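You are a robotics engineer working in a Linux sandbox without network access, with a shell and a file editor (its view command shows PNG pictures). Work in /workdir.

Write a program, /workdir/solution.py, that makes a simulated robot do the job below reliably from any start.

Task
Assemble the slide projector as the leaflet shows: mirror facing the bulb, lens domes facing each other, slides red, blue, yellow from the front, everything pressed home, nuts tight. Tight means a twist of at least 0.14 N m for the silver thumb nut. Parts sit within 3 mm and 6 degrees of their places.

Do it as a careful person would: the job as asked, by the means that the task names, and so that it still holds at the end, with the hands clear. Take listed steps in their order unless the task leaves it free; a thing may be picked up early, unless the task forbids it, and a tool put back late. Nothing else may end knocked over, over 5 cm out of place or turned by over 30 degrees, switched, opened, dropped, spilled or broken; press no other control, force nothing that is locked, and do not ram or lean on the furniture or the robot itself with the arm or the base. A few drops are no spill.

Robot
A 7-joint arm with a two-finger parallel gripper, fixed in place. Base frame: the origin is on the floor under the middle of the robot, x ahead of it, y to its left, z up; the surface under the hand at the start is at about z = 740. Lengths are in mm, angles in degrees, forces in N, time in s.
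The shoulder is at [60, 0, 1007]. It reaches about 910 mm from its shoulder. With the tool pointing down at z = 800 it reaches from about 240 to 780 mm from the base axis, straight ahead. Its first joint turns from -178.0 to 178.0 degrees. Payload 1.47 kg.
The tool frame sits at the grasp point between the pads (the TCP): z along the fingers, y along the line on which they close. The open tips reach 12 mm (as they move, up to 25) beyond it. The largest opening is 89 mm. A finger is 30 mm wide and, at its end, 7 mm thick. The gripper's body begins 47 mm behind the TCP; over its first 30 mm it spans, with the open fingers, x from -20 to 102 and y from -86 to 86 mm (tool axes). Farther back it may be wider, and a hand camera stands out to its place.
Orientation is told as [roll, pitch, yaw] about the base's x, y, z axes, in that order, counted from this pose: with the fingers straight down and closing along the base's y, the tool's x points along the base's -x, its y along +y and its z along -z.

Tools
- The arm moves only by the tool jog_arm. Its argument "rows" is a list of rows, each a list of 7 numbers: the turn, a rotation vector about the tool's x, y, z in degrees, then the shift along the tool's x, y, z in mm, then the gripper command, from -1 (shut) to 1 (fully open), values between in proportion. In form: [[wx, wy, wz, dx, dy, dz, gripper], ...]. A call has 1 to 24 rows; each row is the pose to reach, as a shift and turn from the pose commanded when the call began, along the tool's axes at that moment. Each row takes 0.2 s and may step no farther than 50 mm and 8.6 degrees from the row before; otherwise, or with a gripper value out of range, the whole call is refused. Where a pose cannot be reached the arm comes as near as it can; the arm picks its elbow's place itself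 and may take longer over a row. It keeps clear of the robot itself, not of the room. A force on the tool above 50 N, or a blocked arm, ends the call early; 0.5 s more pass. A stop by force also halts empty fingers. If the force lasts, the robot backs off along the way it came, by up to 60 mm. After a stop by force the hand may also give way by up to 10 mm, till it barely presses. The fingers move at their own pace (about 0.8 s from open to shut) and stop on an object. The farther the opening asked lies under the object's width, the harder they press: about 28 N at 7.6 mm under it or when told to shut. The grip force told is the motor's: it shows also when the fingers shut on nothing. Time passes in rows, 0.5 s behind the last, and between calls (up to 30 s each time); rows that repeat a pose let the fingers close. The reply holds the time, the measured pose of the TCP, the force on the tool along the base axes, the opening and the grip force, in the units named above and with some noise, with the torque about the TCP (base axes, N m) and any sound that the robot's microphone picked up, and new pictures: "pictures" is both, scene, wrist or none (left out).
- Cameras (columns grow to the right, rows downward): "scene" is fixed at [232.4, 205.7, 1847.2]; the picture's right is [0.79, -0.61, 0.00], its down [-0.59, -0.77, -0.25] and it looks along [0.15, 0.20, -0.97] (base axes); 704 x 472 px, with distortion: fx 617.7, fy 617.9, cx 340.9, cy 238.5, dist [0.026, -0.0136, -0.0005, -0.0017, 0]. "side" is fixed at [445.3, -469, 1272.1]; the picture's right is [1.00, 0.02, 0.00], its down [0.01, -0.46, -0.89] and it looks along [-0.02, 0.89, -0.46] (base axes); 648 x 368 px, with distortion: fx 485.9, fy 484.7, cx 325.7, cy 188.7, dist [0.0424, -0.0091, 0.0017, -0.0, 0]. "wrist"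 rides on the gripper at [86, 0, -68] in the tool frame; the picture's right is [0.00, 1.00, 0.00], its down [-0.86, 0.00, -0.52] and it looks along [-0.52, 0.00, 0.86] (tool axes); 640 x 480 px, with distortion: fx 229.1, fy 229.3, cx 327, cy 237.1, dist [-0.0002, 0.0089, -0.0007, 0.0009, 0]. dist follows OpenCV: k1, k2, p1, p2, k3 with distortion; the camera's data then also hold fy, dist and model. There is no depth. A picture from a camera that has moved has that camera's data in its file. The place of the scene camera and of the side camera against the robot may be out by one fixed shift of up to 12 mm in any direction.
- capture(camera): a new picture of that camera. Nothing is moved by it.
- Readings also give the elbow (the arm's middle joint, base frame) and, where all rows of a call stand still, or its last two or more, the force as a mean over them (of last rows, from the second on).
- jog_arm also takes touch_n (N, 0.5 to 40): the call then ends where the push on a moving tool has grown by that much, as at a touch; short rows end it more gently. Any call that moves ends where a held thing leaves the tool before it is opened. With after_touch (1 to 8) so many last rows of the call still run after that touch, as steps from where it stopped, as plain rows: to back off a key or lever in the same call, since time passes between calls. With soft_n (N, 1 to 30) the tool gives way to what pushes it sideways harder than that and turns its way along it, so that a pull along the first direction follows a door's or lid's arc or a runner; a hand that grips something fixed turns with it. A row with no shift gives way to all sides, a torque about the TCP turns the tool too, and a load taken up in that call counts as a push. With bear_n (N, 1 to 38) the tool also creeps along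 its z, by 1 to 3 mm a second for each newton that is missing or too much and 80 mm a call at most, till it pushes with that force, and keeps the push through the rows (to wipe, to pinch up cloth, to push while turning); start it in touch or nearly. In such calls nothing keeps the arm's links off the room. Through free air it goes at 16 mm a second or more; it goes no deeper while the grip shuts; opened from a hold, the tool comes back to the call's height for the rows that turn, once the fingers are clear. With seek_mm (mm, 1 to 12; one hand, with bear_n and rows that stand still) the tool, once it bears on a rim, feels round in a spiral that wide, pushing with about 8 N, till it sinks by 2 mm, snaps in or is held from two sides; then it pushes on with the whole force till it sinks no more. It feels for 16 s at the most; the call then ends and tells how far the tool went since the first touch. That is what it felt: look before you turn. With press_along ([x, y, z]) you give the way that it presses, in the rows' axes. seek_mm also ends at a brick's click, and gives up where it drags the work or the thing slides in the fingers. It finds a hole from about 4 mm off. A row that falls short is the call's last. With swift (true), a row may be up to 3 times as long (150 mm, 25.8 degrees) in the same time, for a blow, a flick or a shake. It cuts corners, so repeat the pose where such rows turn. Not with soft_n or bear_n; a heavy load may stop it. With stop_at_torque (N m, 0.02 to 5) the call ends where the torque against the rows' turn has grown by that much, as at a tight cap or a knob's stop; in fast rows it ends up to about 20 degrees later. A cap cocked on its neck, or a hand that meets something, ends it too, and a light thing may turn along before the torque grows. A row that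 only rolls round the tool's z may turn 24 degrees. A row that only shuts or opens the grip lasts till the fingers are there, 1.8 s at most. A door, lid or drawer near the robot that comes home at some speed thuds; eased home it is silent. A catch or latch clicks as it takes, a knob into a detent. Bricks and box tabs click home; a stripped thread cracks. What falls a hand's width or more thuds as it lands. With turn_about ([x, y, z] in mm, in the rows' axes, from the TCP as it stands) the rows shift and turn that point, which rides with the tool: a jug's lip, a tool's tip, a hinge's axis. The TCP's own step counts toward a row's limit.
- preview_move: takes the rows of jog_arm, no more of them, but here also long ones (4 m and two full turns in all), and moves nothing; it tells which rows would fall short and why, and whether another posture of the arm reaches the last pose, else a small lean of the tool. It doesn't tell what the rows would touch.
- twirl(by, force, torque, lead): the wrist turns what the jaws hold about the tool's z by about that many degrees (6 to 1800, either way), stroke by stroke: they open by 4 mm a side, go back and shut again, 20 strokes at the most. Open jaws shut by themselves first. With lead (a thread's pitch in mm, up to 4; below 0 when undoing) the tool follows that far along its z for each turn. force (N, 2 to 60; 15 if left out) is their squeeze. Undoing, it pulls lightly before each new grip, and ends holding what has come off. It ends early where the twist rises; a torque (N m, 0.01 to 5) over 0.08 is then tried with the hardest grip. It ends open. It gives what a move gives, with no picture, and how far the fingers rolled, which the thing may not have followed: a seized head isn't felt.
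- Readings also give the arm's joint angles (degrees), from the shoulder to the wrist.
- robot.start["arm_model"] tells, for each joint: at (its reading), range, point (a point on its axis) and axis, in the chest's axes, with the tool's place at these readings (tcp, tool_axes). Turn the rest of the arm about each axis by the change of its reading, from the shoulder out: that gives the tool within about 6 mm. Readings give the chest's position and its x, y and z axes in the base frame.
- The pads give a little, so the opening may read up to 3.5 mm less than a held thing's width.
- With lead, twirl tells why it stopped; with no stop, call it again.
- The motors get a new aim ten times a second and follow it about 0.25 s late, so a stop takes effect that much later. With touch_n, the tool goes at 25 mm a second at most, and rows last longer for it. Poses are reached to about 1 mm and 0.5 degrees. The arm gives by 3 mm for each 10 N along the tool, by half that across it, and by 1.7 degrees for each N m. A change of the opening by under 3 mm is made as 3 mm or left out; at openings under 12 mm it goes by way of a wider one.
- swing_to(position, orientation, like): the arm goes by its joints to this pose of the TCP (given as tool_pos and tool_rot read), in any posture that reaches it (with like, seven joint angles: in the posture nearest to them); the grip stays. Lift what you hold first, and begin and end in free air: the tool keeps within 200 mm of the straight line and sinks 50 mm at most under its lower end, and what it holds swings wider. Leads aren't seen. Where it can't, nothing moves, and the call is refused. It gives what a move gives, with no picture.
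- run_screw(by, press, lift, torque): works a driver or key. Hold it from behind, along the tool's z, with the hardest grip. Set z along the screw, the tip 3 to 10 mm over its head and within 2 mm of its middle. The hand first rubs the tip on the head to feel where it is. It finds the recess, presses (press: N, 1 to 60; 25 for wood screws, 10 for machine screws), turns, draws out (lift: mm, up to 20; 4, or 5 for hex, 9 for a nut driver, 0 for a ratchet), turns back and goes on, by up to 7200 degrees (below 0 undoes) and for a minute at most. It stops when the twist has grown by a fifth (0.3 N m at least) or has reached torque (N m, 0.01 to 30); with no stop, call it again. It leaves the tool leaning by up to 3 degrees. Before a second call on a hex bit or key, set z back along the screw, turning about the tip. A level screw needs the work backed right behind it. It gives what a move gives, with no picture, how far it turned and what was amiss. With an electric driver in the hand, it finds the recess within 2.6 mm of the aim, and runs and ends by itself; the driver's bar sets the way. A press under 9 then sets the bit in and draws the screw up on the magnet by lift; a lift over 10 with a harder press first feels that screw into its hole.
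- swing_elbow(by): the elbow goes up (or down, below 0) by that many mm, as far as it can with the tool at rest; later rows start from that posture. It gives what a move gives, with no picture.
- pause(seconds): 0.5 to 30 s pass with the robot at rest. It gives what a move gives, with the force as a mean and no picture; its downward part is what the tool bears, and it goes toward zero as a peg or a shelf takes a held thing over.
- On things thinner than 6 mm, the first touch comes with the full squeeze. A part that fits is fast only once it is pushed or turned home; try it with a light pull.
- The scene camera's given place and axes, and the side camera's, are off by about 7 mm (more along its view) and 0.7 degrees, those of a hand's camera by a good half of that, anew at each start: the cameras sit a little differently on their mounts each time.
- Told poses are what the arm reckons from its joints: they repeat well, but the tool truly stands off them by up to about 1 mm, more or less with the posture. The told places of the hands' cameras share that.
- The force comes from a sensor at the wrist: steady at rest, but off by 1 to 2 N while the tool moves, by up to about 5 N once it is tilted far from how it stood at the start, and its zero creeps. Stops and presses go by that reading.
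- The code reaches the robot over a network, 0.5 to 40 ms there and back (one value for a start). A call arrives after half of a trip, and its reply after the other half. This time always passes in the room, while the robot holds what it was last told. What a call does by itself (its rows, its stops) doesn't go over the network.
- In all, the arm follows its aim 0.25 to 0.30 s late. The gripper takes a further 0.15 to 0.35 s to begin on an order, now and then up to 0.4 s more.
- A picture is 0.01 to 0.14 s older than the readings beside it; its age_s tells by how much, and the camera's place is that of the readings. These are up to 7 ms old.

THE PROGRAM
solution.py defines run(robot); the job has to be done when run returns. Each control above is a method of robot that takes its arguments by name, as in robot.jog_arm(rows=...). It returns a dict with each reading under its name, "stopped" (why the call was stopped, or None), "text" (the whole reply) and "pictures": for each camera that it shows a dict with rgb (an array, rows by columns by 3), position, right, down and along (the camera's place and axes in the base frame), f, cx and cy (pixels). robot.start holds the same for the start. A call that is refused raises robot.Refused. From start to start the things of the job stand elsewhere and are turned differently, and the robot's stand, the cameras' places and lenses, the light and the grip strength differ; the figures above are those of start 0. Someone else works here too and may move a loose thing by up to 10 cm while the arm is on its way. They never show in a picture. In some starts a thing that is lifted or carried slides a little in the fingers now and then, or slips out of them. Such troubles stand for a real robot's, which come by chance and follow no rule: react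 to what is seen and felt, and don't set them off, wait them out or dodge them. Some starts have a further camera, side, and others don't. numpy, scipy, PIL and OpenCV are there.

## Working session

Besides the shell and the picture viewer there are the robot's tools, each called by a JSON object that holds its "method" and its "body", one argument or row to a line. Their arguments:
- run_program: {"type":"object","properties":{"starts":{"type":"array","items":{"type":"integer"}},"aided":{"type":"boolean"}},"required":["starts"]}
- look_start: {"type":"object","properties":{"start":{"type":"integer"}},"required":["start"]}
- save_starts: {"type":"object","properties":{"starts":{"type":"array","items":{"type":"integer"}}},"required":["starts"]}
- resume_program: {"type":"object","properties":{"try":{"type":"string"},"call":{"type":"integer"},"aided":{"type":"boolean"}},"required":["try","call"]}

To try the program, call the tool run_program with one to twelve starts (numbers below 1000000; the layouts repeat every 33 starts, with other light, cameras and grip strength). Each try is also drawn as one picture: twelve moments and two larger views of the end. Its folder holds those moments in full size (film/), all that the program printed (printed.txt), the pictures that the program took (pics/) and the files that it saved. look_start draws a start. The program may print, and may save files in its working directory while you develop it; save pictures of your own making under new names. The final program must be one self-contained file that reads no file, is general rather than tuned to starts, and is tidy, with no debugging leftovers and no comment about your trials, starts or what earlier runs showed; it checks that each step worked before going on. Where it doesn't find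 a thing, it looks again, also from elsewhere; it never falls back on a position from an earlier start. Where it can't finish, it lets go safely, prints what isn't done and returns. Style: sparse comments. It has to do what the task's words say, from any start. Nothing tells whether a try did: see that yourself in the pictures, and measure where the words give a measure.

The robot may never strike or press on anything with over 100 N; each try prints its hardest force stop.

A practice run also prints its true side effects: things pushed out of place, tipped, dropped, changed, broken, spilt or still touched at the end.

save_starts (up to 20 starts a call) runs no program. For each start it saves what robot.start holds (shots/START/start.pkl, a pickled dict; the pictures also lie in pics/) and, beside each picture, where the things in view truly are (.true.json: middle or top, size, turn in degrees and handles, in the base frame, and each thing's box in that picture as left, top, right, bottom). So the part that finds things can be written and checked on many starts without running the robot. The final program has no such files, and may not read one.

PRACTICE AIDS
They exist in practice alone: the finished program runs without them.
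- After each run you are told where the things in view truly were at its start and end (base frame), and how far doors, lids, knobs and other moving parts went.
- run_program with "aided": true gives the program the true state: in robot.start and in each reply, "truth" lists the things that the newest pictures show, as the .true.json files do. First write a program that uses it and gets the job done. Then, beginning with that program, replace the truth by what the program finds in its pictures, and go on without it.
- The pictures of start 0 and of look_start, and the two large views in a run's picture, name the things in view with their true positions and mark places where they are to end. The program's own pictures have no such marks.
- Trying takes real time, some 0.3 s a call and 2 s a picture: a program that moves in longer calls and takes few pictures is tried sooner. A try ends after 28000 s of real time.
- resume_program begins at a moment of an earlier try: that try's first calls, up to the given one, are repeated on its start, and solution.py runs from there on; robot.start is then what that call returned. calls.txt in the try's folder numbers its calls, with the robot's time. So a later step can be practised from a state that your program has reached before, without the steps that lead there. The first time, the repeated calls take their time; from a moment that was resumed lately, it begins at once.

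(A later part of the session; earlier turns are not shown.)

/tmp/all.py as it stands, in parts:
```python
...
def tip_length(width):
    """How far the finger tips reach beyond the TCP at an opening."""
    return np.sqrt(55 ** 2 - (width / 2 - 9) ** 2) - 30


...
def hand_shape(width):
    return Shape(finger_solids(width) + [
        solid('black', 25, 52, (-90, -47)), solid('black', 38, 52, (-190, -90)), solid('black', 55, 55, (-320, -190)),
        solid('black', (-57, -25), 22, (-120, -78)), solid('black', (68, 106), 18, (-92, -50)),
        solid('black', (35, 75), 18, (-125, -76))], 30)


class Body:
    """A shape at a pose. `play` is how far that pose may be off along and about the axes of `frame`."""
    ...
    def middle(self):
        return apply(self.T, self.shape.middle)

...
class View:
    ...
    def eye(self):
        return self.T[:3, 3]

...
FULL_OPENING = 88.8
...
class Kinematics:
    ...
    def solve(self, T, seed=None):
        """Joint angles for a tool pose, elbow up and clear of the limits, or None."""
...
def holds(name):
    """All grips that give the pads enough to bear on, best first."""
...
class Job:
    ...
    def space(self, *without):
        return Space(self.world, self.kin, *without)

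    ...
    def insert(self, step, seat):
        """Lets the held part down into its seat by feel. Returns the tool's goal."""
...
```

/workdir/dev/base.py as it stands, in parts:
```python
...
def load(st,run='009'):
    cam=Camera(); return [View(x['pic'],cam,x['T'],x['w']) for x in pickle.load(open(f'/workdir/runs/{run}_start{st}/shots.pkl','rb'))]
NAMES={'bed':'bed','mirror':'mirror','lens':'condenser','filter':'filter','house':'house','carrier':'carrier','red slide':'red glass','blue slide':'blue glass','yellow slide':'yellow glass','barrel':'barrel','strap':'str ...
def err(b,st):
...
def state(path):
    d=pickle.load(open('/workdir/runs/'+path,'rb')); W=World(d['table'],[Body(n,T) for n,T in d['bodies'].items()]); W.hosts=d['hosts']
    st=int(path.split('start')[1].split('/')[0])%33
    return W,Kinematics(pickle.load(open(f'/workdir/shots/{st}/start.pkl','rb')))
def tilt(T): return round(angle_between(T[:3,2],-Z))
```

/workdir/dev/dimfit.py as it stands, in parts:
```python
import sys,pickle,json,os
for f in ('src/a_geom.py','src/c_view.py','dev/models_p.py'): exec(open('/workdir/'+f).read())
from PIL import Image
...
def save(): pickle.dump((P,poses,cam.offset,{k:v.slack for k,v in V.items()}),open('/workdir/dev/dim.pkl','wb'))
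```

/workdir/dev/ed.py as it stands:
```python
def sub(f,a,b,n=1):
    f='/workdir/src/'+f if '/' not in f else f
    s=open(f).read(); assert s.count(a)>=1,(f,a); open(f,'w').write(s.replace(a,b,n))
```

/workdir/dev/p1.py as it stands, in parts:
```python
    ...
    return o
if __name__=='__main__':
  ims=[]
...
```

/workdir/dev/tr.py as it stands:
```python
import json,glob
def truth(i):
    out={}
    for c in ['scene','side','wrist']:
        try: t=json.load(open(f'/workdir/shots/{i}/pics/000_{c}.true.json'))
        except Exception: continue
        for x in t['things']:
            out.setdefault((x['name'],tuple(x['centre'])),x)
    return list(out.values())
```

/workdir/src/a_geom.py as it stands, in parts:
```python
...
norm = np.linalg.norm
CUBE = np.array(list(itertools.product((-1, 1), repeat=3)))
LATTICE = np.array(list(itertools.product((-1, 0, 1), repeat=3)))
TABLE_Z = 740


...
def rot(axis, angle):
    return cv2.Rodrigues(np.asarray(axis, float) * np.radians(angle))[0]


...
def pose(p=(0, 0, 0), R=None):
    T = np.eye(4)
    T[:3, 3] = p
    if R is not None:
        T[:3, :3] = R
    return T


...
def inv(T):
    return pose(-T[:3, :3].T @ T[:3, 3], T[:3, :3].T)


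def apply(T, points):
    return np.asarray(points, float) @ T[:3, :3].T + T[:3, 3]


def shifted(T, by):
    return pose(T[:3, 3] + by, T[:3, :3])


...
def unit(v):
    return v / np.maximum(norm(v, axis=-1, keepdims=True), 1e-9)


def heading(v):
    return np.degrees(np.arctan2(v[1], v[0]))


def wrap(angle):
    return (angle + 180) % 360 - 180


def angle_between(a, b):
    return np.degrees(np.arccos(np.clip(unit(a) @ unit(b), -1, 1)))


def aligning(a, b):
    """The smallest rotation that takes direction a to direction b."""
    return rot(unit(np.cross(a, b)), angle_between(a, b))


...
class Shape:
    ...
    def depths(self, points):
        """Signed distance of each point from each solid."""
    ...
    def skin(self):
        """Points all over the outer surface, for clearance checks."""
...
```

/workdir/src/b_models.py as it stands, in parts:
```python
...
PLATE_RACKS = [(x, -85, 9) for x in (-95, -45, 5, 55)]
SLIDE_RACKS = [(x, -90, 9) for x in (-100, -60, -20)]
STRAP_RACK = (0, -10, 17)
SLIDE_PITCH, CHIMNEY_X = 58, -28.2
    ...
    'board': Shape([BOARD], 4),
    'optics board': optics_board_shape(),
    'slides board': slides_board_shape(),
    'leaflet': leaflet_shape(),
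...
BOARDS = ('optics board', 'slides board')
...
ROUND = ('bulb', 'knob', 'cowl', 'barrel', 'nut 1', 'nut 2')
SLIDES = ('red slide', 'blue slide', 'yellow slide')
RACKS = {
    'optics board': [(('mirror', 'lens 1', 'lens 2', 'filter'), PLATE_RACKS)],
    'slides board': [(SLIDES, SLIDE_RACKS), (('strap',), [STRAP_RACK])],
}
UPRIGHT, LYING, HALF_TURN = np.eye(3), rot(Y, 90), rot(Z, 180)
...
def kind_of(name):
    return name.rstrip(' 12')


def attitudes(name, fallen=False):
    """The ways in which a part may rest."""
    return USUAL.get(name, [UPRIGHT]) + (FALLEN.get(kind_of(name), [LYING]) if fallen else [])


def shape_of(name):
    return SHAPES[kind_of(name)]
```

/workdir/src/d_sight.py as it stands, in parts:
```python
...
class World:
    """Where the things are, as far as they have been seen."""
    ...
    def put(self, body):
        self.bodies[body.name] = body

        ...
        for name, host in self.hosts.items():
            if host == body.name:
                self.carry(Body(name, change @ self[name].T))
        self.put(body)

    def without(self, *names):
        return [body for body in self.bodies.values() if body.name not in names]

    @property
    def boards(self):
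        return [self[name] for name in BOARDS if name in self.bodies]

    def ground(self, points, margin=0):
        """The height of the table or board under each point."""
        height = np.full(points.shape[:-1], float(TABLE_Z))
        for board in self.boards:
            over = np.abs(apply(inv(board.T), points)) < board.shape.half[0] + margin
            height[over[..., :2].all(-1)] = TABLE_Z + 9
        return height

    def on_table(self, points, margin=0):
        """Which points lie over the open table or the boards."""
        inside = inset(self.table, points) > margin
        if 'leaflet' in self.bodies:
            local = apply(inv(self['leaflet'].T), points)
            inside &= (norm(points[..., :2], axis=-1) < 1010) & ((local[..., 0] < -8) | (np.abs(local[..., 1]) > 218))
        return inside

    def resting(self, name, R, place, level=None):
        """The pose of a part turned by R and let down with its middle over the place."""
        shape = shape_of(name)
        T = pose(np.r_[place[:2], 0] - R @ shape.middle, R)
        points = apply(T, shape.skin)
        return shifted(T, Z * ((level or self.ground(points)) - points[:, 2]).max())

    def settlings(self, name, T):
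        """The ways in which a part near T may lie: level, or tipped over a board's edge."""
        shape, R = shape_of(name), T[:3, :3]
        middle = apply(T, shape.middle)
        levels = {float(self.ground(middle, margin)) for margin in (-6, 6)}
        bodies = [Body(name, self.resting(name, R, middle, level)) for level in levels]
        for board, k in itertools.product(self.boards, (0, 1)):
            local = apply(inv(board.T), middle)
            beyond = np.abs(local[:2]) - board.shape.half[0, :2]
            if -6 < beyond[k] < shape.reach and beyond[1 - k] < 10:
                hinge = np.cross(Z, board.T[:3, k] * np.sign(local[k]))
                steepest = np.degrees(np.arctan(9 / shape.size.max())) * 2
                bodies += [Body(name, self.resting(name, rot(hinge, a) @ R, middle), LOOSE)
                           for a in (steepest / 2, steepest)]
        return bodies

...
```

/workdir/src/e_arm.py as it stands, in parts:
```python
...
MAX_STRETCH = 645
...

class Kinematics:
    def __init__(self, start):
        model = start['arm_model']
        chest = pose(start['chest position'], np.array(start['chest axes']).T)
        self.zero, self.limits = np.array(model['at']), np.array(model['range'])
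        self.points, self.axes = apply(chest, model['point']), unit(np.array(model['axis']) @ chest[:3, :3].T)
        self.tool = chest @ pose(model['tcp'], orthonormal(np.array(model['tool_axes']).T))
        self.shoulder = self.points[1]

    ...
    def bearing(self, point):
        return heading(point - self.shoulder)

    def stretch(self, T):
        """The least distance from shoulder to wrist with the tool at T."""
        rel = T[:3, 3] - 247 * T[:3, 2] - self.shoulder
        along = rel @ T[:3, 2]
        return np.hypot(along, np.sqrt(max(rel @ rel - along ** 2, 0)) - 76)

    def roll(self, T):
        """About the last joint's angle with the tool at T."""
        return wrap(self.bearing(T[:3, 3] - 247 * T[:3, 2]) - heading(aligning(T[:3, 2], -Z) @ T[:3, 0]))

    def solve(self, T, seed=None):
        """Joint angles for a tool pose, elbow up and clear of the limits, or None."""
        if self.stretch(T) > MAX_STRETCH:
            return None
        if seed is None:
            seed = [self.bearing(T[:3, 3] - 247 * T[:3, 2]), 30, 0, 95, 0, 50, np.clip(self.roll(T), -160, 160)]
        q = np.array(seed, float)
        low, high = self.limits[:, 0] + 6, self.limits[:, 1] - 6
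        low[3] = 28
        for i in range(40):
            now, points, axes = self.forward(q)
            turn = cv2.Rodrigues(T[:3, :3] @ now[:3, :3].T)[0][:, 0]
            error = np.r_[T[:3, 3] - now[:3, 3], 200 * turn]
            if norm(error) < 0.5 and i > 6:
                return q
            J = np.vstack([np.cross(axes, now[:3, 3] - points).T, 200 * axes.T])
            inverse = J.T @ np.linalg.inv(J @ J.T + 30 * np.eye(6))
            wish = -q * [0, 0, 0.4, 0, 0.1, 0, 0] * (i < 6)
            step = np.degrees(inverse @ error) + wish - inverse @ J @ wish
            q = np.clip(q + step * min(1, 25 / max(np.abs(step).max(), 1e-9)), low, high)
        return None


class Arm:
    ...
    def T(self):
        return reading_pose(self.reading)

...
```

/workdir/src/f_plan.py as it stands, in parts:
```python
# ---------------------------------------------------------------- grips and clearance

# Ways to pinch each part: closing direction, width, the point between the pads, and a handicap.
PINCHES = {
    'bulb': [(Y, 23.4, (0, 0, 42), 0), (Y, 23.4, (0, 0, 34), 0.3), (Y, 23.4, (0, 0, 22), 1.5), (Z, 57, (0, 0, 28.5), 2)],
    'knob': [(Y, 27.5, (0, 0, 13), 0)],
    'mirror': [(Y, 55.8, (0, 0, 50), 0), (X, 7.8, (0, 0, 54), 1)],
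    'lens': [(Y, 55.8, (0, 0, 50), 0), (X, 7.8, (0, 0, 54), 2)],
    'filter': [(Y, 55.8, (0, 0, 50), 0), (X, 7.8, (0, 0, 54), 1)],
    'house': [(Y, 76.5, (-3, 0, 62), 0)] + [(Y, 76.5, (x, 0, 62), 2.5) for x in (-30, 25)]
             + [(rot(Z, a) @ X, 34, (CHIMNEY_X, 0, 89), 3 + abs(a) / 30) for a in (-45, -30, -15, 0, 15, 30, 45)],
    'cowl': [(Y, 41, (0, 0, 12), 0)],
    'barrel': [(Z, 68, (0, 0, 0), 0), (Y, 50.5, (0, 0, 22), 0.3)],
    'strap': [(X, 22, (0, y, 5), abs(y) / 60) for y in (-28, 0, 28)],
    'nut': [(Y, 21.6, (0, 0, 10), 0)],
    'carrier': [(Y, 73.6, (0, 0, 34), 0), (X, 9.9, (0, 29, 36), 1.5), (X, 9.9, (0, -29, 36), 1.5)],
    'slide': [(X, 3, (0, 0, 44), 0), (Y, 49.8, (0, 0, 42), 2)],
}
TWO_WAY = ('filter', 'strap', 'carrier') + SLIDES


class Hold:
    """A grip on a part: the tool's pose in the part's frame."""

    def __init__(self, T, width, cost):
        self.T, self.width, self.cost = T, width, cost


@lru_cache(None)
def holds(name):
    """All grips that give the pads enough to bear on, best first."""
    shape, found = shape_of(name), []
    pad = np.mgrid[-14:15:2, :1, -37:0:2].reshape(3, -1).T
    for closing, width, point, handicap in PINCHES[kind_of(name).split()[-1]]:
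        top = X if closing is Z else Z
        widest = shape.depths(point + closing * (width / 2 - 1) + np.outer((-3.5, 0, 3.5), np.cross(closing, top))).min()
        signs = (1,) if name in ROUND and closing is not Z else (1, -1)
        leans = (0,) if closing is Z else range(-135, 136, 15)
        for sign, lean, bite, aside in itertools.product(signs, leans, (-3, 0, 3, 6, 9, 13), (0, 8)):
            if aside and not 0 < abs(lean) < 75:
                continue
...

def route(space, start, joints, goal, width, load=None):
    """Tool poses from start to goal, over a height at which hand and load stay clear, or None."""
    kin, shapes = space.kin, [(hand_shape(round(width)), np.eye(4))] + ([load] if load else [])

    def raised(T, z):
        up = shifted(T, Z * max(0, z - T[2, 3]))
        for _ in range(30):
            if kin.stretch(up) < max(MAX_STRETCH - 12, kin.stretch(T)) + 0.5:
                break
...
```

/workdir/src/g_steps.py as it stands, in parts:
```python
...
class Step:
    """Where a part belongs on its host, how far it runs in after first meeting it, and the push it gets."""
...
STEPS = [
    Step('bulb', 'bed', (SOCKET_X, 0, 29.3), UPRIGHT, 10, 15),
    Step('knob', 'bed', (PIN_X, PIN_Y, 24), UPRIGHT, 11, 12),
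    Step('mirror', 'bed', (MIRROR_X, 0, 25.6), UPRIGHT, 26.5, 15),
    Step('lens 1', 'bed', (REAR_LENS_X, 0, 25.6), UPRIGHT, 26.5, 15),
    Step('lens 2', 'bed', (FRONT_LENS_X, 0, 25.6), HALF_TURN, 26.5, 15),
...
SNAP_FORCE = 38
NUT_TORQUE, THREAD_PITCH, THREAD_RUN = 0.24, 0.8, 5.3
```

```bash
cd /workdir && grep -h "left the tool" -B4 -A3 runs/01[3-6]*/log.txt | cut -c1-260 | head -50; cat dev/v.py dev/off3.py
```

```text
[224] travel 15 [ 0.64  0.74 -2.43  0.22  0.47 -0.  ] [28. 52. -6. 71. 42. 35.  2.]
[225] spot barrel [ 0.92 -0.52  0.02  0.06  1.03  0.02] [0.75 0.54]
[229] down [ 0.11 -0.56 -0.24  0.2   0.33 -0.09] [0.6 0.6 0.1]
[230] grip 50.5 50.8 27.1 [-0.1  0.   2.4] [ 0.61 -0.64 -0.2   0.1  -0.01  0.11]
[231]    >> stopped in row 4: the held thing left the tool; the commanded pose is now the measured one []
[231] TROUBLE stopped in row 4: the held thing left the tool; the commanded pose is now the measured one
[234] travel 6 [-0.45 -0.3  -0.34  0.24  0.2  -0.21] [ 53.  36. -30.  87.  25.  38.  48.]
[236] travel 19 [-0.74 -0.3   0.13  0.17 -0.14  0.  ] [ 29.  32.  -6.  88.   7.  36. -66.]
[237] find barrel [0.71 0.41] [762.36 333.68 764.85] [-1.    0.    0.01]
--
[149] travel 14 [ 0.65 -0.6   0.45  0.   -0.1  -0.1 ] [ 65.  39.  20.  80. -14.  62.  15.]
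[150] spot house [ 0.33 -0.09 -0.18 -0.07  0.03 -0.02] [0.08 0.76]
[154] down [-0.06  0.22 -0.54 -0.   -0.03 -0.12] [-0.1 -0.6 -0.2]
[155] grip 76.5 76.5 27.6 [ 0.  -0.1 -0.2] [-0.21  0.06 -0.74 -0.   -0.03 -0.22]
[157]    >> stopped in row 6: the held thing left the tool; the commanded pose is now the measured one []
[157] TROUBLE stopped in row 6: the held thing left the tool; the commanded pose is now the measured one
[160] travel 6 [ 0.06  0.24  1.   -0.2  -0.    0.19] [64. 22. 11. 92. -5. 67. 66.]
[163] travel 20 [ 0.03 -0.07  0.5   0.11 -0.16  0.33] [ 48.  -4.  20. 138.   6.  23. -68.]
[164] find house [1.58 0.66] [209.   598.78 796.42] [-0. -0.  1.]
exec(open('/workdir/dev/base.py').read())
ims=[]
for p in sys.argv[2:]:
    p,_,k=p.partition(':')
    V,W=kept(p); v=V[int(k or 0)]
    ims.append(overlay(v,W.without('leaflet'),2).crop((240,150,1040,750)) if sys.argv[1]=='o' else Image.fromarray((255*(cv2.resize(v.rgb,None,fx=2,fy=2,interpolation=cv2.INTER_CUBIC)/255)**0.7).astype('u1')).crop((240,150,1040,750)) if sys.argv[1]=='r' else overlay(v,W.without('leaflet'),1.25) if sys.argv[1]=='O' else Image.fromarray((255*(cv2.resize(v.rgb,None,fx=1.25,fy=1.25,interpolation=cv2.INTER_CUBIC)/255)**0.7).astype('u1')))
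n=len(ims); out=Image.new('RGB',(800*min(2,n),600*((n+1)//2)))
for i,im in enumerate(ims): out.paste(im,(800*(i%2),600*(i//2)))
out.save('/tmp/o.png')
exec(open('/workdir/dev/base.py').read())
def show(b): return f'{b.middle.round(1)} up {b.T[2,:3].round(2)} yaw {heading(b.T[:3,0]):.0f} {np.array(b.scores)}'
for a in sys.argv[1:]:
    run,k,name=a.split(':'); k=int(k); name=name.replace('_',' ')
    V,W=kept(f'{run}/k{k:03d}*'); C,_=kept(f'{run}/k{k+1:03d}*')
    for v in C: v.camera=V[0].camera
    t=time.time(); b=W.search(name,W.evidence(V,name),fallen=True,around=W[name].middle,radius=150); print(a,show(b),f'{time.time()-t:.0f}s')
    t=time.time(); ev=W.evidence(C+V[:2],name); tb=W.tumbles(name,ev,b.middle); t1=time.time()
    print('    tumble',show(W.judge([Body(name,x.T,LOOSE) for x in tb],ev,(8,5,3,2,1.5))),f'{t1-t:.0f}s')
    b=W.search(name,ev,[Body(name,b.T,b.play)]+tb,True,around=b.middle,radius=b.shape.reach/2+10); print('    ->',show(b),f'{time.time()-t:.0f}s',flush=True)
```

```bash
cd /workdir && cp -r src src_v16 && python3 - <<'E'
import sys; sys.path.insert(0,'dev')
from ed import sub
sub('src/a_geom.py','''    return np.degrees(np.arctan2(v[1], v[0]))''','''    return np.degrees(np.arctan2(v[..., 1], v[..., 0]))''')
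sub('src/e_arm.py','''        rel = T[:3, 3] - 247 * T[:3, 2] - self.shoulder
        along = rel @ T[:3, 2]
        return np.hypot(along, np.sqrt(max(rel @ rel - along ** 2, 0)) - 76)

    def roll(self, T):
        """About the last joint's angle with the tool at T."""
        return wrap(self.bearing(T[:3, 3] - 247 * T[:3, 2]) - heading(aligning(T[:3, 2], -Z) @ T[:3, 0]))
''','''        rel, z = wrist_of(T) - self.shoulder, T[..., :3, 2]
        return np.hypot((rel * z).sum(-1), norm(np.cross(rel, z), axis=-1) - 76)

    def roll(self, T):
        """About the last joint's angle with the tool at T."""
        x, z = T[..., :3, 0], T[..., :3, 2]
        return wrap(self.bearing(wrist_of(T)) - heading(x + z * x[..., 2:] / (1.001 - z[..., 2:])))

    def strain(self, T, rise=0):
        """A quick measure of how awkward tool poses are for the arm."""
        stretch = np.maximum(self.stretch(T), self.stretch(T + rise * np.outer(np.eye(4)[2], np.eye(4)[3])))
        tilt = np.degrees(np.arccos(np.clip(-T[..., 2, 2], -1, 1)))
        cost = (tilt / 25) ** 2 + (np.maximum(stretch - 610, 0) / 25) ** 2 + (self.roll(T) / 150) ** 6
        return np.where((stretch > MAX_STRETCH) | (tilt > 80), np.inf, cost)
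''')
sub('src/e_arm.py','''            seed = [self.bearing(T[:3, 3] - 247 * T[:3, 2]), 30''','''            seed = [self.bearing(wrist_of(T)), 30''')
sub('src/e_arm.py','''class Kinematics:''','''def wrist_of(T):
    return T[..., :3, 3] - 247 * T[..., :3, 2]


class Kinematics:''')
sub('src/a_geom.py','''def shifted(T, by):
    return pose(T[:3, 3] + by, T[:3, :3])
''','''def shifted(T, by):
    return pose(by) @ T
''')
sub('src/e_arm.py','''self.stretch(T + rise * np.outer(np.eye(4)[2], np.eye(4)[3])))''','''self.stretch(shifted(T, rise * Z)))''')
E
cat > /tmp/t.py <<'E'
exec(open('/workdir/dev/base.py').read())
for n in ('mirror','lens 1','red slide','carrier','barrel','house','cowl','knob','nut 1','strap','bulb'):
    t=time.time(); H=holds(n); print(n,len(H),f'{time.time()-t:.1f}s',sorted({round(angle_between(h.T[:3,2],-Z)) for h in H}))
E
python3 /tmp/t.py
```

```text
mirror 578 0.7s [0, 15, 30, 45, 60, 75, 90, 105, 120, 135]
lens 1 366 1.2s [0, 15, 30, 45, 60, 75, 90, 105, 120, 135]
red slide 520 0.5s [0, 15, 30, 45, 60, 75, 90, 105, 120, 135]
carrier 176 1.5s [0, 15, 30, 45, 60, 75, 90]
barrel 154 0.3s [0, 15, 30, 45, 60, 75, 90, 105, 120, 135]
house 980 9.8s [0, 15, 30, 45, 60, 75, 90, 105]
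cowl 108 0.1s [0, 15, 30, 45, 60, 75, 90, 105, 120, 135]
knob 116 0.1s [0, 15, 30, 45, 60, 75, 90, 105, 120, 135]
nut 1 93 0.1s [0, 15, 30, 45, 60, 75, 90, 105, 120, 135]
strap 800 1.1s [0, 15, 30, 45, 60, 75, 90, 105, 120, 135]
bulb 430 0.5s [0, 15, 30, 45, 60, 75, 90, 105, 120, 135]
```

```bash
cd /workdir && grep -h -E "press |press more|top |pressed" runs/016_start{39,40,46,57,59}/log.txt | awk '!/pressed/' | cut -c1-120 | head -50; grep -h "twirl \[" runs/01[56]*/log.txt | head -20; grep -h -A1 "torque" runs/015*/log.txt | cut -c1-300 | head
```

```text
[66] press 20 [1.45 1.11 0.62] [-6.8 -6.  20.3]
[67] press 30 [ 1.35  1.01 -0.48] [-11.7  -9.6  30.6]
[68] top -0.38043693556085145
[504] press 20 [ -3.86   4.02 -20.21] [-7.7 -1.4 15.7]
[505] press 30 [ -3.86   4.22 -20.41] [-13.9 -10.   30.7]
[506] press 38 [ -3.86   4.42 -20.51] [-17.  -13.7  37.8]
[507] press 38 [ -3.86   4.52 -20.51] [-16.9 -13.6  37.9]
[508] press more [ -4.06   4.42 -20.51] [-18.9 -16.   42.1]
[509] top -20.00686219939496
[681] press 20 [0.25 0.15 0.61] [-6.4 -4.8 19.9]
[682] top 0.7063580326495185
[84] press 20 [2.49 2.46 1.09] [-1.9 -4.  18.3]
[85] press 30 [2.49 2.16 0.29] [-5.3 -7.9 29.4]
[86] top 0.28640237545130276
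[228] press 20 [-0.25 -0.27 -0.1 ] [-6.8 -9.8 20.5]
[229] press 30 [ 0.05 -0.57 -1.2 ] [ -9.8 -16.2  30. ]
[230] top -0.9971935588653196
[66] press 20 [0.42 0.69 0.97] [-3.9 -8.9 20.3]
[67] press 30 [0.42 0.79 0.77] [ -6.2 -14.2  29.6]
[68] press 38 [ 0.52  0.49 -0.13] [ -8.5 -19.1  38.7]
[69] top 0.07162916359595783
[195] press 20 [0.26 0.52 0.6 ] [-6.1 -5.8 19.8]
[196] top 0.7037246650022553
[254] twirl [-0.18  0.63 -1.71]
[255] twirl [-0.18  0.73 -4.91]
[256] twirl [-0.18  0.73 -6.21]
[285] twirl [-0.65  0.04 -1.89]
[286] twirl [-1.15 -0.26 -5.99]
[287] twirl [-1.35 -0.76 -5.99]
[249] twirl [-0.24  0.62 -2.79]
[250] twirl [-0.04  0.62 -4.39]
[251] twirl [ 0.06  1.32 -4.79]
[271] twirl [-0.16 -0.05 -3.23]
[272] twirl [ 0.24  0.15 -5.83]
[273] twirl [ 0.34  0.35 -7.03]
[288] twirl [-0.09  0.3  -2.17]
[289] twirl [-0.19  0.2  -4.67]
[290] twirl [-0.09  0.   -5.57]
[310] twirl [-0.62 -0.54 -2.15]
[311] twirl [-1.02 -0.64 -4.75]
[312] twirl [-0.82 -0.64 -5.65]
[253] twirl [-0.7  -0.65 -2.21]
[254] twirl [-0.6  -0.55 -4.81]
[256]    >> the twist at the wrist rose to the torque asked for ['fingers rolled: 183.0', 'strokes: 5', 'stopped: the twist at the wrist rose to the torque asked for']
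[256] twirl [-0.18  0.73 -6.21]
--
[287]    >> the twist at the wrist rose to the torque asked for ['fingers rolled: 10.0', 'strokes: 2', 'stopped: the twist at the wrist rose to the torque asked for']
[287] twirl [-1.35 -0.76 -5.99]
```

```bash
cd /workdir && git init -q 2>/dev/null; mv src/g_steps.py src/e2_steps.py 2>/dev/null; mv src/e2_steps.py src/f_steps.py; mv src/f_plan.py src/g_plan.py; rm -rf .git
python3 - <<'E'
import sys; sys.path.insert(0,'dev')
from ed import sub
s=open('src/g_plan.py').read()
tail=s[s.index('def route('):]
head='''

# ---------------------------------------------------------------- grips and clearance

# Ways to pinch each part: closing direction, width, the point between the pads, and a handicap.
PINCHES = {
    'bulb': [(Y, 23.4, (0, 0, 42), 0), (Y, 23.4, (0, 0, 34), 0.3), (Y, 23.4, (0, 0, 22), 1.5),
             (Z, 57, (0, 0, 28.5), 2)],
    'knob': [(Y, 27.5, (0, 0, 13), 0)],
    'mirror': [(Y, 55.8, (0, 0, 50), 0), (X, 7.8, (0, 0, 54), 1)],
    'lens': [(Y, 55.8, (0, 0, 50), 0), (X, 7.8, (0, 0, 54), 2)],
    'filter': [(Y, 55.8, (0, 0, 50), 0), (X, 7.8, (0, 0, 54), 1)],
    'house': [(Y, 76.5, (-3, 0, 62), 0)] + [(Y, 76.5, (x, 0, 62), 2.5) for x in (-30, 25)]
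             + [(rot(Z, a) @ X, 34, (CHIMNEY_X, 0, 89), 3 + abs(a) / 30) for a in range(-45, 46, 15)],
    'cowl': [(Y, 41, (0, 0, 12), 0)],
    'barrel': [(Z, 68, (0, 0, 0), 0), (Y, 50.5, (0, 0, 22), 0.3), (Y, 46.6, (0, 0, -28), 3)],
    'strap': [(X, 22, (0, y, 5), abs(y) / 60) for y in (-28, 0, 28)],
    'nut': [(Y, 21.6, (0, 0, 10), 0)],
    'carrier': [(Y, 73.6, (0, 0, 34), 0), (X, 9.9, (0, 29, 36), 1.5), (X, 9.9, (0, -29, 36), 1.5)],
    'slide': [(X, 3, (0, 0, 44), 0), (Y, 49.8, (0, 0, 42), 2)],
}
TWO_WAY = ('filter', 'strap', 'carrier') + SLIDES
PICK_GAPS, PLACE_GAPS = (10, 6, 3.5), (4,)
TIP_HEIGHT = 1.4


class Hold:
    """A grip on a part: the tool's pose in the part's frame, and the least height of the tips over the ground."""

    def __init__(self, T, width, cost, floor=TIP_HEIGHT):
        self.T, self.width, self.cost, self.floor = T, width, cost, floor


def weakness(shape, T, width, least=2.5, grain=2):
    """How poorly the pads bear on a shape with the tool at T."""
    pad = np.mgrid[-14:15:grain, :1, -37:0:grain].reshape(3, -1).T
    sunk = [apply(T, pad + (0, side * (width / 2 - 1), tip_length(width))) for side in (-1, 1)]
    depth = np.array([shape.depths(points).min(1) for points in sunk])
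    touching = pad[(depth < min(depth.min() + 0.15, 0)).all(0)]
    if len(touching) < 3 or depth.min() < -1.8:
        return np.inf
    x, _, z = touching.mean(0)
    margin = min(15 - abs(x), -z, 9)
    if margin <= least or hand_shape(round(width + 8)).depths(apply(inv(T), shape.skin[::3])).min() < 1.5:
        return np.inf
    return 3 / norm(touching.std(0)) + 6 / margin


@lru_cache(None)
def holds(name, fine=False):
    """The grips that give the pads enough to bear on."""
    shape, found = shape_of(name), []
    for closing, width, point, handicap in PINCHES[kind_of(name).split()[-1]]:
        top = X if closing is Z else Z
        signs = (1,) if name in ROUND and closing is not Z else (1, -1)
        leans = (0,) if closing is Z else np.arange(-135, 136, 7.5 if fine else 15)
        asides = (-12, -6, 0, 8, 12) if fine else (0, 8)
        for lean, bite, aside in itertools.product(leans, (-3, 0, 3, 6, 9, 13), asides):
            if aside and not 0 < abs(lean) < 75:
                continue
            z = rot(closing, lean) @ -top
            T = pose(point + z * (bite - tip_length(width)) + aside * unit(top - z * (z @ top)),
                     np.c_[np.cross(closing, z), closing, z])
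            cost = handicap + abs(aside) / 16 + weakness(shape, T, width)
            found += [Hold(T @ pose(R=rot(Z, 90 - 90 * sign)), width, cost) for sign in signs if cost < np.inf]
    return found


def skimming_holds(space, name, source):
    """Grips on the edges of a flat-lying part, with the finger tips right down at the ground."""
    found, floor = [], -0.4 if name in SLIDES else 1
    for hold in holds(name):
        lack = floor - space.height(source @ hold.T, hold.width)
        if 0 < lack < 25 and abs(source[2, :3] @ hold.T[:3, 1]) < 0.3:
            T = inv(source) @ shifted(source @ hold.T, lack * Z)
            found.append(Hold(T, hold.width, 2 + weakness(shape_of(name), T, hold.width, 1, 1), floor - 0.1))
    return [hold for hold in found if hold.cost < np.inf]


def likenesses(name, T):
    """The poses in which a part looks the same as at T."""
    angles = range(0, 360, 15) if name in ROUND else (0, 180) if name in TWO_WAY else (0,)
    return np.array([T @ pose(R=rot(Z, a)) for a in angles])


class Space:
    """The room that the known bodies leave to the hand."""

    def __init__(self, world, kin, *without):
        self.world, self.kin = world, kin
        points = np.concatenate([apply(b.T, b.shape.skin) for b in world.without(*without)] + [np.zeros((1, 3))])
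        self.points = np.float32(points[points[:, 2] > world.ground(points, -1) + 2.5])

    def gap(self, shape, T, limit=12):
        """The distance from a shape at T to the nearest body, up to the limit."""
        near = self.points[self.points[:, 2] > apply(T, shape.corners)[:, 2].min() - limit]
        local = (near - np.float32(T[:3, 3])) @ np.float32(T[:3, :3])
        local = local[(np.abs(local - shape.middle) < shape.size / 2 + limit).all(1)]
        return shape.depths(local).min(initial=limit)

    def height(self, T, width):
        """How far the hand is over the ground."""
        hand = hand_shape(round(width))
        corners = apply(T, (hand.centre[:, None] + CUBE * hand.half[:, None]).reshape(-1, 3))
        return (corners[:, 2] - self.world.ground(corners)).min()

    def rate(self, T, hold, rise, gaps):
        """The cost of coming down to T with open fingers, and the best opening for it."""
        best = (np.inf, None)
        for gap in gaps:
            opening = min(hold.width + 2 * gap, FULL_OPENING)
            room = gap * all(self.height(T, width) >= hold.floor for width in (hold.width, opening))
            for up, width in ((0, opening), (0, hold.width), (12, opening), (25, opening), (45, opening)):
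                if room > 1.2:
                    room = min(room, self.gap(hand_shape(round(width)), shifted(T, up * Z), gap))
            if room > 1.2 and 4 / room < best[0]:
                best = (4 / room, opening)
            if room >= gap:
                break
        if best[1] and any(self.kin.solve(shifted(T, up * Z)) is None for up in (0, rise)):
            return np.inf, None
        return best

    def best(self, hold, poses, rise, gaps, bound=np.inf):
        """The cheapest of a part's poses for a grip: cost, that pose and the opening."""
        best, strains = (bound, None, None), self.kin.strain(poses @ hold.T, rise)
        for i in np.argsort(strains):
            if strains[i] + 4 / gaps[0] >= best[0]:
                break
            cost, opening = self.rate(poses[i] @ hold.T, hold, rise, gaps)
            if strains[i] + cost < best[0]:
                best = (strains[i] + cost, poses[i], opening)
        return best


class Plan:
    """A move of a part; `rack` is the step that puts it into a rack, if it goes to one."""

    def __init__(self, cost, hold, source, opening, target):
        self.cost, self.hold, self.source, self.opening, self.target = cost, hold, source, opening, target
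        self.rack = None


class Picking:
    """The ways to pick up a part that lies at `source`."""

    def __init__(self, space, name, source, fine=False):
        self.space, self.name, self.source, self.fine = space, name, source, fine
        self.sources = likenesses(name, source) if name in ROUND else source[None]
        self.holds = holds(name, fine)
        if name in PLATES and abs(source[2, 2]) < 0.7:
            self.holds = self.holds + skimming_holds(space, name, source)
        self.tools = np.array([hold.T for hold in self.holds])[:, None]
        self.least = space.kin.strain(self.sources @ self.tools, HOVER).min(1) + [hold.cost for hold in self.holds]
        self.pick = lru_cache(None)(lambda hold: space.best(hold, self.sources, HOVER, PICK_GAPS, 30))

    def move(self, targets, rise, bound=40):
        """The best plan for taking the part to one of the target poses, or None."""
        least, best = self.least + self.space.kin.strain(targets @ self.tools, rise).min(1), None
        for i in np.argsort(least):
            if least[i] + 1.4 >= bound:
                break
            hold = self.holds[i]
            pick, source, opening = self.pick(hold)
            if opening:
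                place, target, _ = self.space.best(hold, targets, rise, PLACE_GAPS, bound - hold.cost - pick)
                if target is not None:
                    bound = hold.cost + pick + place
                    best = Plan(bound, hold, source, opening, target)
        return best

    def detour(self, targets=None, rise=0, bound=np.inf):
        """A move to a rack or a free place from which the part can be taken on to the targets, or None."""
        for poses, rack in shelters(self.space, self.name, self.source[:3, 3]):
            plans = [self.move(likenesses(self.name, T) if self.name in ROUND else T[None], HOVER) for T in poses]
            best = None
            for first in sorted(filter(None, plans), key=lambda plan: plan.cost):
                cost = first.cost / 2
                if targets is not None:
                    second = Picking(self.space, self.name, first.target).move(targets, rise, min(bound - cost, 40))
                    cost += second.cost if second else np.inf
                if cost < bound:
                    best, bound, first.rack = first, cost, rack
            if best:
                return best
        return None


def shelters(space, name, near):
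    """Where a part may wait, best first: its possible poses at each place, and the step if that is a rack."""
    world = space.world
    for step in free_racks(world, name):
        yield np.array([world[step.host].T @ step.seat @ pose(R=R) for R in (UPRIGHT, HALF_TURN)]), step
    for R in attitudes(name, True):
        if R is not UPRIGHT or name not in PLATES + ('bulb',):
            yield from ((poses, None) for poses in itertools.islice(parkings(space, name, R, near), 4))


def parkings(space, name, R, near):
    """For open places within easy reach, the poses in which a part turned by R stands free there."""
    world, shape, shoulder = space.world, shape_of(name), space.kin.shoulder * (1, 1, 0)
    grid = np.mgrid[-700:700:20, -700:700:20, :1].reshape(3, -1).T + shoulder
    awkward = np.abs(norm(grid - shoulder, axis=1) - 490) - 120
    room = cKDTree(space.points[:, :2]).query(grid[:, :2])[0]
    merit = np.minimum(room - shape.reach, 70) - 0.12 * norm((grid - near)[:, :2], axis=1) - np.maximum(awkward, 0) / 2
    free = (awkward < 70) & (room > shape.size.min() / 2 + 10) & world.on_table(grid, 25) & (world.ground(grid) < BED_Z)
    yaws, used = [0] if name in ROUND and abs(R[2, 2]) > 0.9 else range(0, 360, 30), []
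    for place in grid[free][np.argsort(-merit[free])][:400]:
        if all(norm(place - other) > 80 for other in used):
            poses = [world.resting(name, rot(Z, yaw) @ R, place, world.ground(place)) for yaw in yaws]
            poses = [T for T in poses if world.on_table(apply(T, shape.corners), 12).all() and space.gap(shape, T) >= 10]
            if poses:
                used.append(place)
                yield np.array(poses)


'''
open('src/g_plan.py','w').write(head+tail)
sub('src/b_models.py',"RACKS = {","PLATES = ('mirror', 'lens 1', 'lens 2', 'filter') + SLIDES\nRACKS = {")
sub('src/b_models.py',"[(('mirror', 'lens 1', 'lens 2', 'filter'), PLATE_RACKS)]","[(PLATES[:4], PLATE_RACKS)]")
sub('src/a_geom.py',"TABLE_Z = 740\n","TABLE_Z, BED_Z = 740, 758\n")
sub('src/d_sight.py','''    def ground(self, points, margin=0):
        """The height of the table or board under each point."""
        height = np.full(points.shape[:-1], float(TABLE_Z))
        for board in self.boards:
            over = np.abs(apply(inv(board.T), points)) < board.shape.half[0] + margin
            height[over[..., :2].all(-1)] = TABLE_Z + 9
        return height
''','''    @property
    def slabs(self):
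        return [self[name] for name in BOARDS + ('bed',) if name in self.bodies]

    def ground(self, points, margin=0):
        """The height of the table, board or bed under each point."""
        height = np.full(points.shape[:-1], float(TABLE_Z))
        for slab in self.slabs:
            over = np.abs(apply(inv(slab.T), points)) < slab.shape.half[0] + margin
            height[over[..., :2].all(-1)] = TABLE_Z + 2 * slab.shape.half[0, 2]
        return height
''')
sub('src/d_sight.py','''        for board, k in itertools.product(self.boards, (0, 1)):
            local = apply(inv(board.T), middle)
            beyond = np.abs(local[:2]) - board.shape.half[0, :2]
            if -6 < beyond[k] < shape.reach and beyond[1 - k] < 10:
                hinge = np.cross(Z, board.T[:3, k] * np.sign(local[k]))
                steepest = np.degrees(np.arctan(9 / shape.size.max())) * 2
''','''        for slab, k in itertools.product(self.slabs, (0, 1)):
            local = apply(inv(slab.T), middle)
            beyond = np.abs(local[:2]) - slab.shape.half[0, :2]
            if -6 < beyond[k] < shape.reach and beyond[1 - k] < 10:
                hinge = np.cross(Z, slab.T[:3, k] * np.sign(local[k]))
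                steepest = np.degrees(np.arctan(2 * slab.shape.half[0, 2] / shape.size.max())) * 2
''')
sub('src/d_sight.py',"or tipped over a board's edge","or tipped over the edge of a board or the bed")
sub('src/f_steps.py','''NUT_TORQUE, THREAD_PITCH, THREAD_RUN = 0.24, 0.8, 5.3
''','''NUT_TORQUE, THREAD_PITCH, THREAD_RUN = 0.24, 0.8, 5.3
HOVER = 50


def free_racks(world, name):
    """The steps that would stand a plate or slide in an empty rack."""
    steps = [Step(name, board, rack, UPRIGHT, 14, 4) for board in BOARDS for rack in RACKS[board][0][1]
             if name in RACKS[board][0][0]]
    return [step for step in steps
            if all(norm((inv(world[step.host].T @ step.seat) @ body.T)[:3, 3]) > 10 for body in world.without(name))]
''')
E
cat > dev/plantest.py <<'E'
exec(open('/workdir/dev/base.py').read())
def true_world(st):
    W=World(None); W.table=np.array([[-300,-300],[1200,-300],[1200,1200],[-300,1200.]]); T=truth(st)
    def get(k): return [x for x in T if k in x['name']]
    def U(x,z): return pose((*x['centre'][:2],z),rot(Z,x['yaw']))
    W.put(Body('bed',U(get('bed')[0],740)))
    ob=U(get('filter')[0],740)@pose((-55,85,0)); W.put(Body('optics board',ob))
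    sb=U(get('red glass')[0],740)@pose((60,90,0)); W.put(Body('slides board',sb))
    for n,r in zip(('lens 1','mirror','lens 2','filter'),PLATE_RACKS): W.put(Body(n,ob@pose(r)))
    for n,r in zip(('yellow slide','red slide','blue slide'),SLIDE_RACKS): W.put(Body(n,sb@pose(r)))
    W.put(Body('strap',sb@pose(STRAP_RACK))); W.put(Body('nut 2',sb@pose((98,-95,9))))
    for n in ('house','barrel','carrier','cowl','bulb','knob','nut 1'):
        x=get(NAMES[n.rstrip(' 1')])[0]; R=rot(Z,x['yaw'])
        if n=='barrel' or (n=='bulb' and x['tilt']>45): R=R@LYING
        b=Body(n,pose(np.array(x['centre'])-R@shape_of(n).middle,R))
        if n not in('barrel','bulb') and x['tilt']>2:
            b=min(W.settlings(n,b.T),key=lambda c:abs(angle_between(c.T[:3,2],Z)-x['tilt']))
        W.put(b)
    return W
def tl(p): return p and (round(p.cost,1),p.hold.width,[tilt(T@p.hold.T) for T in (p.source,p.target)],p.rack and 'rack',p.target[:3,3].round())
def plan_step(W,kin,s,quiet=7.5):
    sp=Space(W,kin,s.name); tg=likenesses(s.name,W[s.host].T@s.seat); o=[]
    for fine in (False,True):
        t1=time.time(); P=Picking(sp,s.name,W[s.name].T,fine); p=P.move(tg,s.run+12)
        if p is None or p.cost>12:
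            d=P.detour(tg,s.run+12,p.cost if p else np.inf)
            o.append(f"{s.name.upper()} fine={fine} direct {tl(p)} detour {tl(d)} {time.time()-t1:.0f}s")
            if p or d: break
        else:
            if p.cost>quiet: o.append(f'{s.name} {tl(p)[:3]}')
            break
    return o
if __name__=='__main__':
  for st in sys.argv[1:]:
    o=[]; t=time.time()
    if '_' in st:
        W,kin=state(st); done=pickle.load(open('/workdir/runs/'+st,'rb'))['done']
    else:
        W=true_world(int(st)); kin=Kinematics(pickle.load(open(f'/workdir/shots/{st}/start.pkl','rb'))); done=[]
    for s in STEPS:
        if s.name in done: continue
        o+=plan_step(W,kin,s)
        W.put(Body(s.name,W[s.host].T@s.seat))
    print(st,f'{time.time()-t:.0f}s',', '.join(o),flush=True)
E
python3 /tmp/t.py; python3 dev/plantest.py 016_start33/state_house.pkl 016_start40/state_bulb.pkl 016_start59/state_bulb.pkl
```

```text
mirror 578 0.4s [0, 15, 30, 45, 60, 75, 90, 105, 120, 135]
lens 1 366 0.8s [0, 15, 30, 45, 60, 75, 90, 105, 120, 135]
red slide 548 0.3s [0, 15, 30, 45, 60, 75, 90, 105, 120, 135]
carrier 542 1.5s [0, 15, 30, 45, 60, 75, 90]
barrel 217 0.5s [0, 15, 30, 45, 60, 75, 90, 105, 120, 135]
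house 996 5.1s [0, 15, 30, 45, 60, 75, 90, 105]
cowl 108 0.1s [0, 15, 30, 45, 60, 75, 90, 105, 120, 135]
knob 116 0.1s [0, 15, 30, 45, 60, 75, 90, 105, 120, 135]
nut 1 93 0.1s [0, 15, 30, 45, 60, 75, 90, 105, 120, 135]
strap 800 0.5s [0, 15, 30, 45, 60, 75, 90, 105, 120, 135]
bulb 430 0.5s [0, 15, 30, 45, 60, 75, 90, 105, 120, 135]
016_start33/state_house.pkl 32s HOUSE fine=False direct None detour None 5s, HOUSE fine=True direct None detour None 18s
016_start40/state_bulb.pkl 8s KNOB fine=False direct (np.float64(12.2), 27.5, [43, 45], None, array([508., 564., 764.])) detour (np.float64(12.2), 27.5, [43, 45], None, array([340., 400., 740.])) 0s, house (np.float64(8.3), 76.5, [40, 45]), BARREL fine=False direct None detour (np.float64(10.8), 46.6, [26, 30], None, array([340., 440., 765.])) 2s
016_start59/state_bulb.pkl 5s bulb (np.float64(11.5), 23.4, [47, 45]), house (np.float64(10.8), 34, [30, 30])
```

```bash
cd /workdir && cat > /tmp/t.py <<'E'
exec(open('/workdir/dev/plantest.py').read().split("if __name__")[0])
import matplotlib
E
cat > dev/map.py <<'E'
def draw_map(W,kin,extra=(),path='/tmp/o.png'):
    im=np.full((700,700,3),255,np.uint8); P=lambda p:np.int32(np.c_[350-p[:,1]*0.35+150,650-p[:,0]*0.6*0.6*1.0-200]) 
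    P=lambda p:np.int32(np.c_[(p[:,0]+250)*0.52,700-(p[:,1]+250)*0.52])
    cv2.polylines(im,[P(W.table)],True,(0,150,0))
    for b in W.without():
        h=cv2.convexHull(P(apply(b.T,b.shape.corners))); cv2.polylines(im,[h],True,(0,0,0))
        if b.name not in W.hosts and b.name not in PLATES: cv2.putText(im,b.name,tuple(P(b.middle[None])[0]),0,0.35,(200,0,0))
    for name,T in extra: cv2.polylines(im,[cv2.convexHull(P(apply(T,shape_of(name).corners)))],True,(0,0,255))
    c=tuple(P(kin.shoulder[None])[0])
    for r in (300,490,680): cv2.circle(im,c,int(r*.52),(180,180,180))
    Image.fromarray(im).save(path)
E
cat > /tmp/t.py <<'E'
exec(open('/workdir/dev/plantest.py').read().split("if __name__")[0]); exec(open('/workdir/dev/map.py').read())
W,kin=state('016_start33/state_house.pkl'); sp=Space(W,kin,'house'); P=Picking(sp,'house',W['house'].T)
print(W['house'].middle,kin.shoulder,np.sort(P.least)[:8])
for i in np.argsort(P.least)[:6]: h=P.holds[i]; print(h.width,round(h.cost,1),P.pick(h)[0],tilt(W['house'].T@h.T))
ex=[]
for poses,r in shelters(sp,'house',W['house'].middle):
    print(len(poses),poses[0][:3,3],poses[0][2,:3],[tl(P.move(T[None],50)) for T in poses][:2]); ex+=[('house',poses[0])]
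draw_map(W,kin,ex)
E
python3 /tmp/t.py
```

```text
[216.3  828.06 793.85] [  59.9    0.  1007.1] [8.67 8.68 8.79 8.86 9.11 9.12 9.79 9.86]
34 6.0 3.0270024170980054 40
34 6.0 3.062460289210854 40
34 5.5 3.641085114164792 41
34 5.5 3.734515340226919 41
34 6.5 2.967657420086457 40
34 6.5 2.9941581196822122 40
```

View /tmp/o.png

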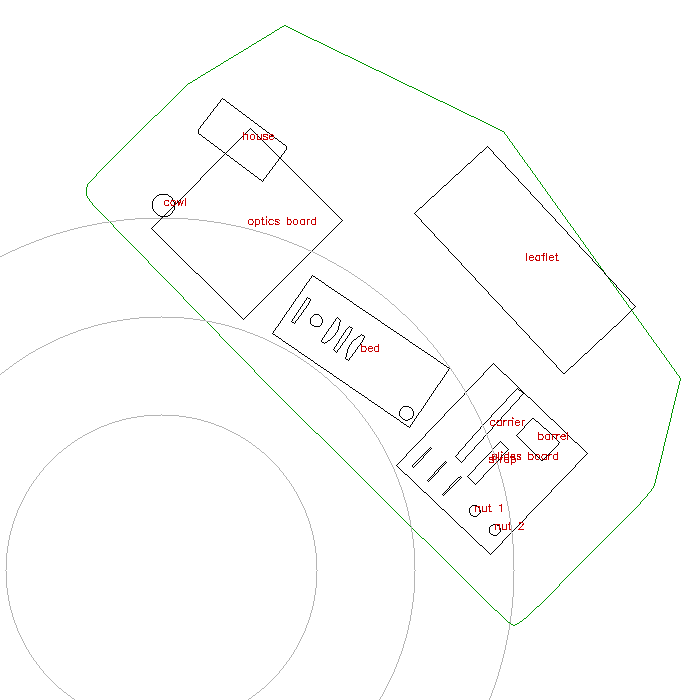

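```bash
cd /workdir && python3 - <<'E'
import sys; sys.path.insert(0,'dev')
from ed import sub
sub('src/g_plan.py',"np.mgrid[-700:700:20, -700:700:20, :1]","np.mgrid[-800:800:15, -800:800:15, :1]")
sub('src/g_plan.py',"(awkward < 70)","(awkward < 180)")
sub('src/g_plan.py',"[:400]:","[:600]:")
sub('src/g_plan.py',"parkings(space, name, R, near), 4))","parkings(space, name, R, near), 6))")
sub('src/g_plan.py',"norm(place - other) > 80","norm(place - other) > 60")
E
python3 /tmp/t.py | tail -20 | cut -c1-200;  python3 dev/plantest.py 016_start33/state_house.pkl | sed 's/np.float64//g'
```

```text
34 6.5 2.967657420086457 40
34 6.5 2.9941581196822122 40
8 [264.85 685.   749.  ] [0. 0. 1.] [None, (np.float64(13.3), 34, [40, 45], None, array([265., 685., 749.]))]
12 [489.85 595.   740.  ] [0. 0. 1.] [None, (np.float64(14.6), 34, [40, 45], None, array([490., 595., 740.]))]
8 [534.85 550.   740.  ] [0. 0. 1.] [None, (np.float64(13.3), 34, [40, 45], None, array([535., 550., 740.]))]
4 [594.92 504.96 740.  ] [0. 0. 1.] [(np.float64(13.3), 34, [40, 45], None, array([595., 505., 740.])), (np.float64(13.3), 34, [40, 45], None, array([595., 505., 740.]))]
6 [474.88 654.96 740.  ] [0. 0. 1.] [(np.float64(13.8), 34, [40, 45], None, array([475., 655., 740.])), (np.float64(13.3), 34, [40, 45], None, array([475., 655., 740.]))]
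2 [654.92 474.96 740.  ] [0. 0. 1.] [(np.float64(13.3), 34, [40, 45], None, array([655., 475., 740.])), None]
7 [223.91 708.61 787.1 ] [0. 1. 0.] [(np.float64(13.3), 34, [56, 30], None, array([224., 709., 787.])), (np.float64(15.2), 34, [55, 33], None, array([218., 685., 787.]))]
12 [489.85 642.3  778.1 ] [0. 1. 0.] [(np.float64(14.4), 34, [56, 30], None, array([490., 642., 778.])), (np.float64(14.2), 34, [56, 30], None, array([466., 636., 778.]))]
1 [243.59 689.06 787.1 ] [0. 1. 0.] [None]
7 [534.85 597.3  778.1 ] [0. 1. 0.] [(np.float64(14.6), 34, [56, 30], None, array([535., 597., 778.])), None]
4 [553.96 481.31 778.1 ] [0. 1. 0.] [None, None]
4 [433.91 678.61 778.1 ] [0. 1. 0.] [(np.float64(15.4), 34, [55, 41], None, array([434., 679., 778.])), None]
7 [288.51 644.01 787.1 ] [ 0. -1.  0.] [None, None]
12 [489.85 547.7  778.1 ] [ 0. -1.  0.] [None, None]
1 [243.51 689.01 787.1 ] [ 0. -1.  0.] [None]
8 [575.84 526.31 778.1 ] [ 0. -1.  0.] [None, None]
4 [635.89 528.61 778.1 ] [ 0. -1.  0.] [None, None]
4 [522.2  654.95 778.1 ] [ 0. -1.  0.] [None, None]
016_start33/state_house.pkl 16s HOUSE fine=False direct None detour ((13.3), 34, [40, 45], None, array([265., 685., 749.])) 5s
```

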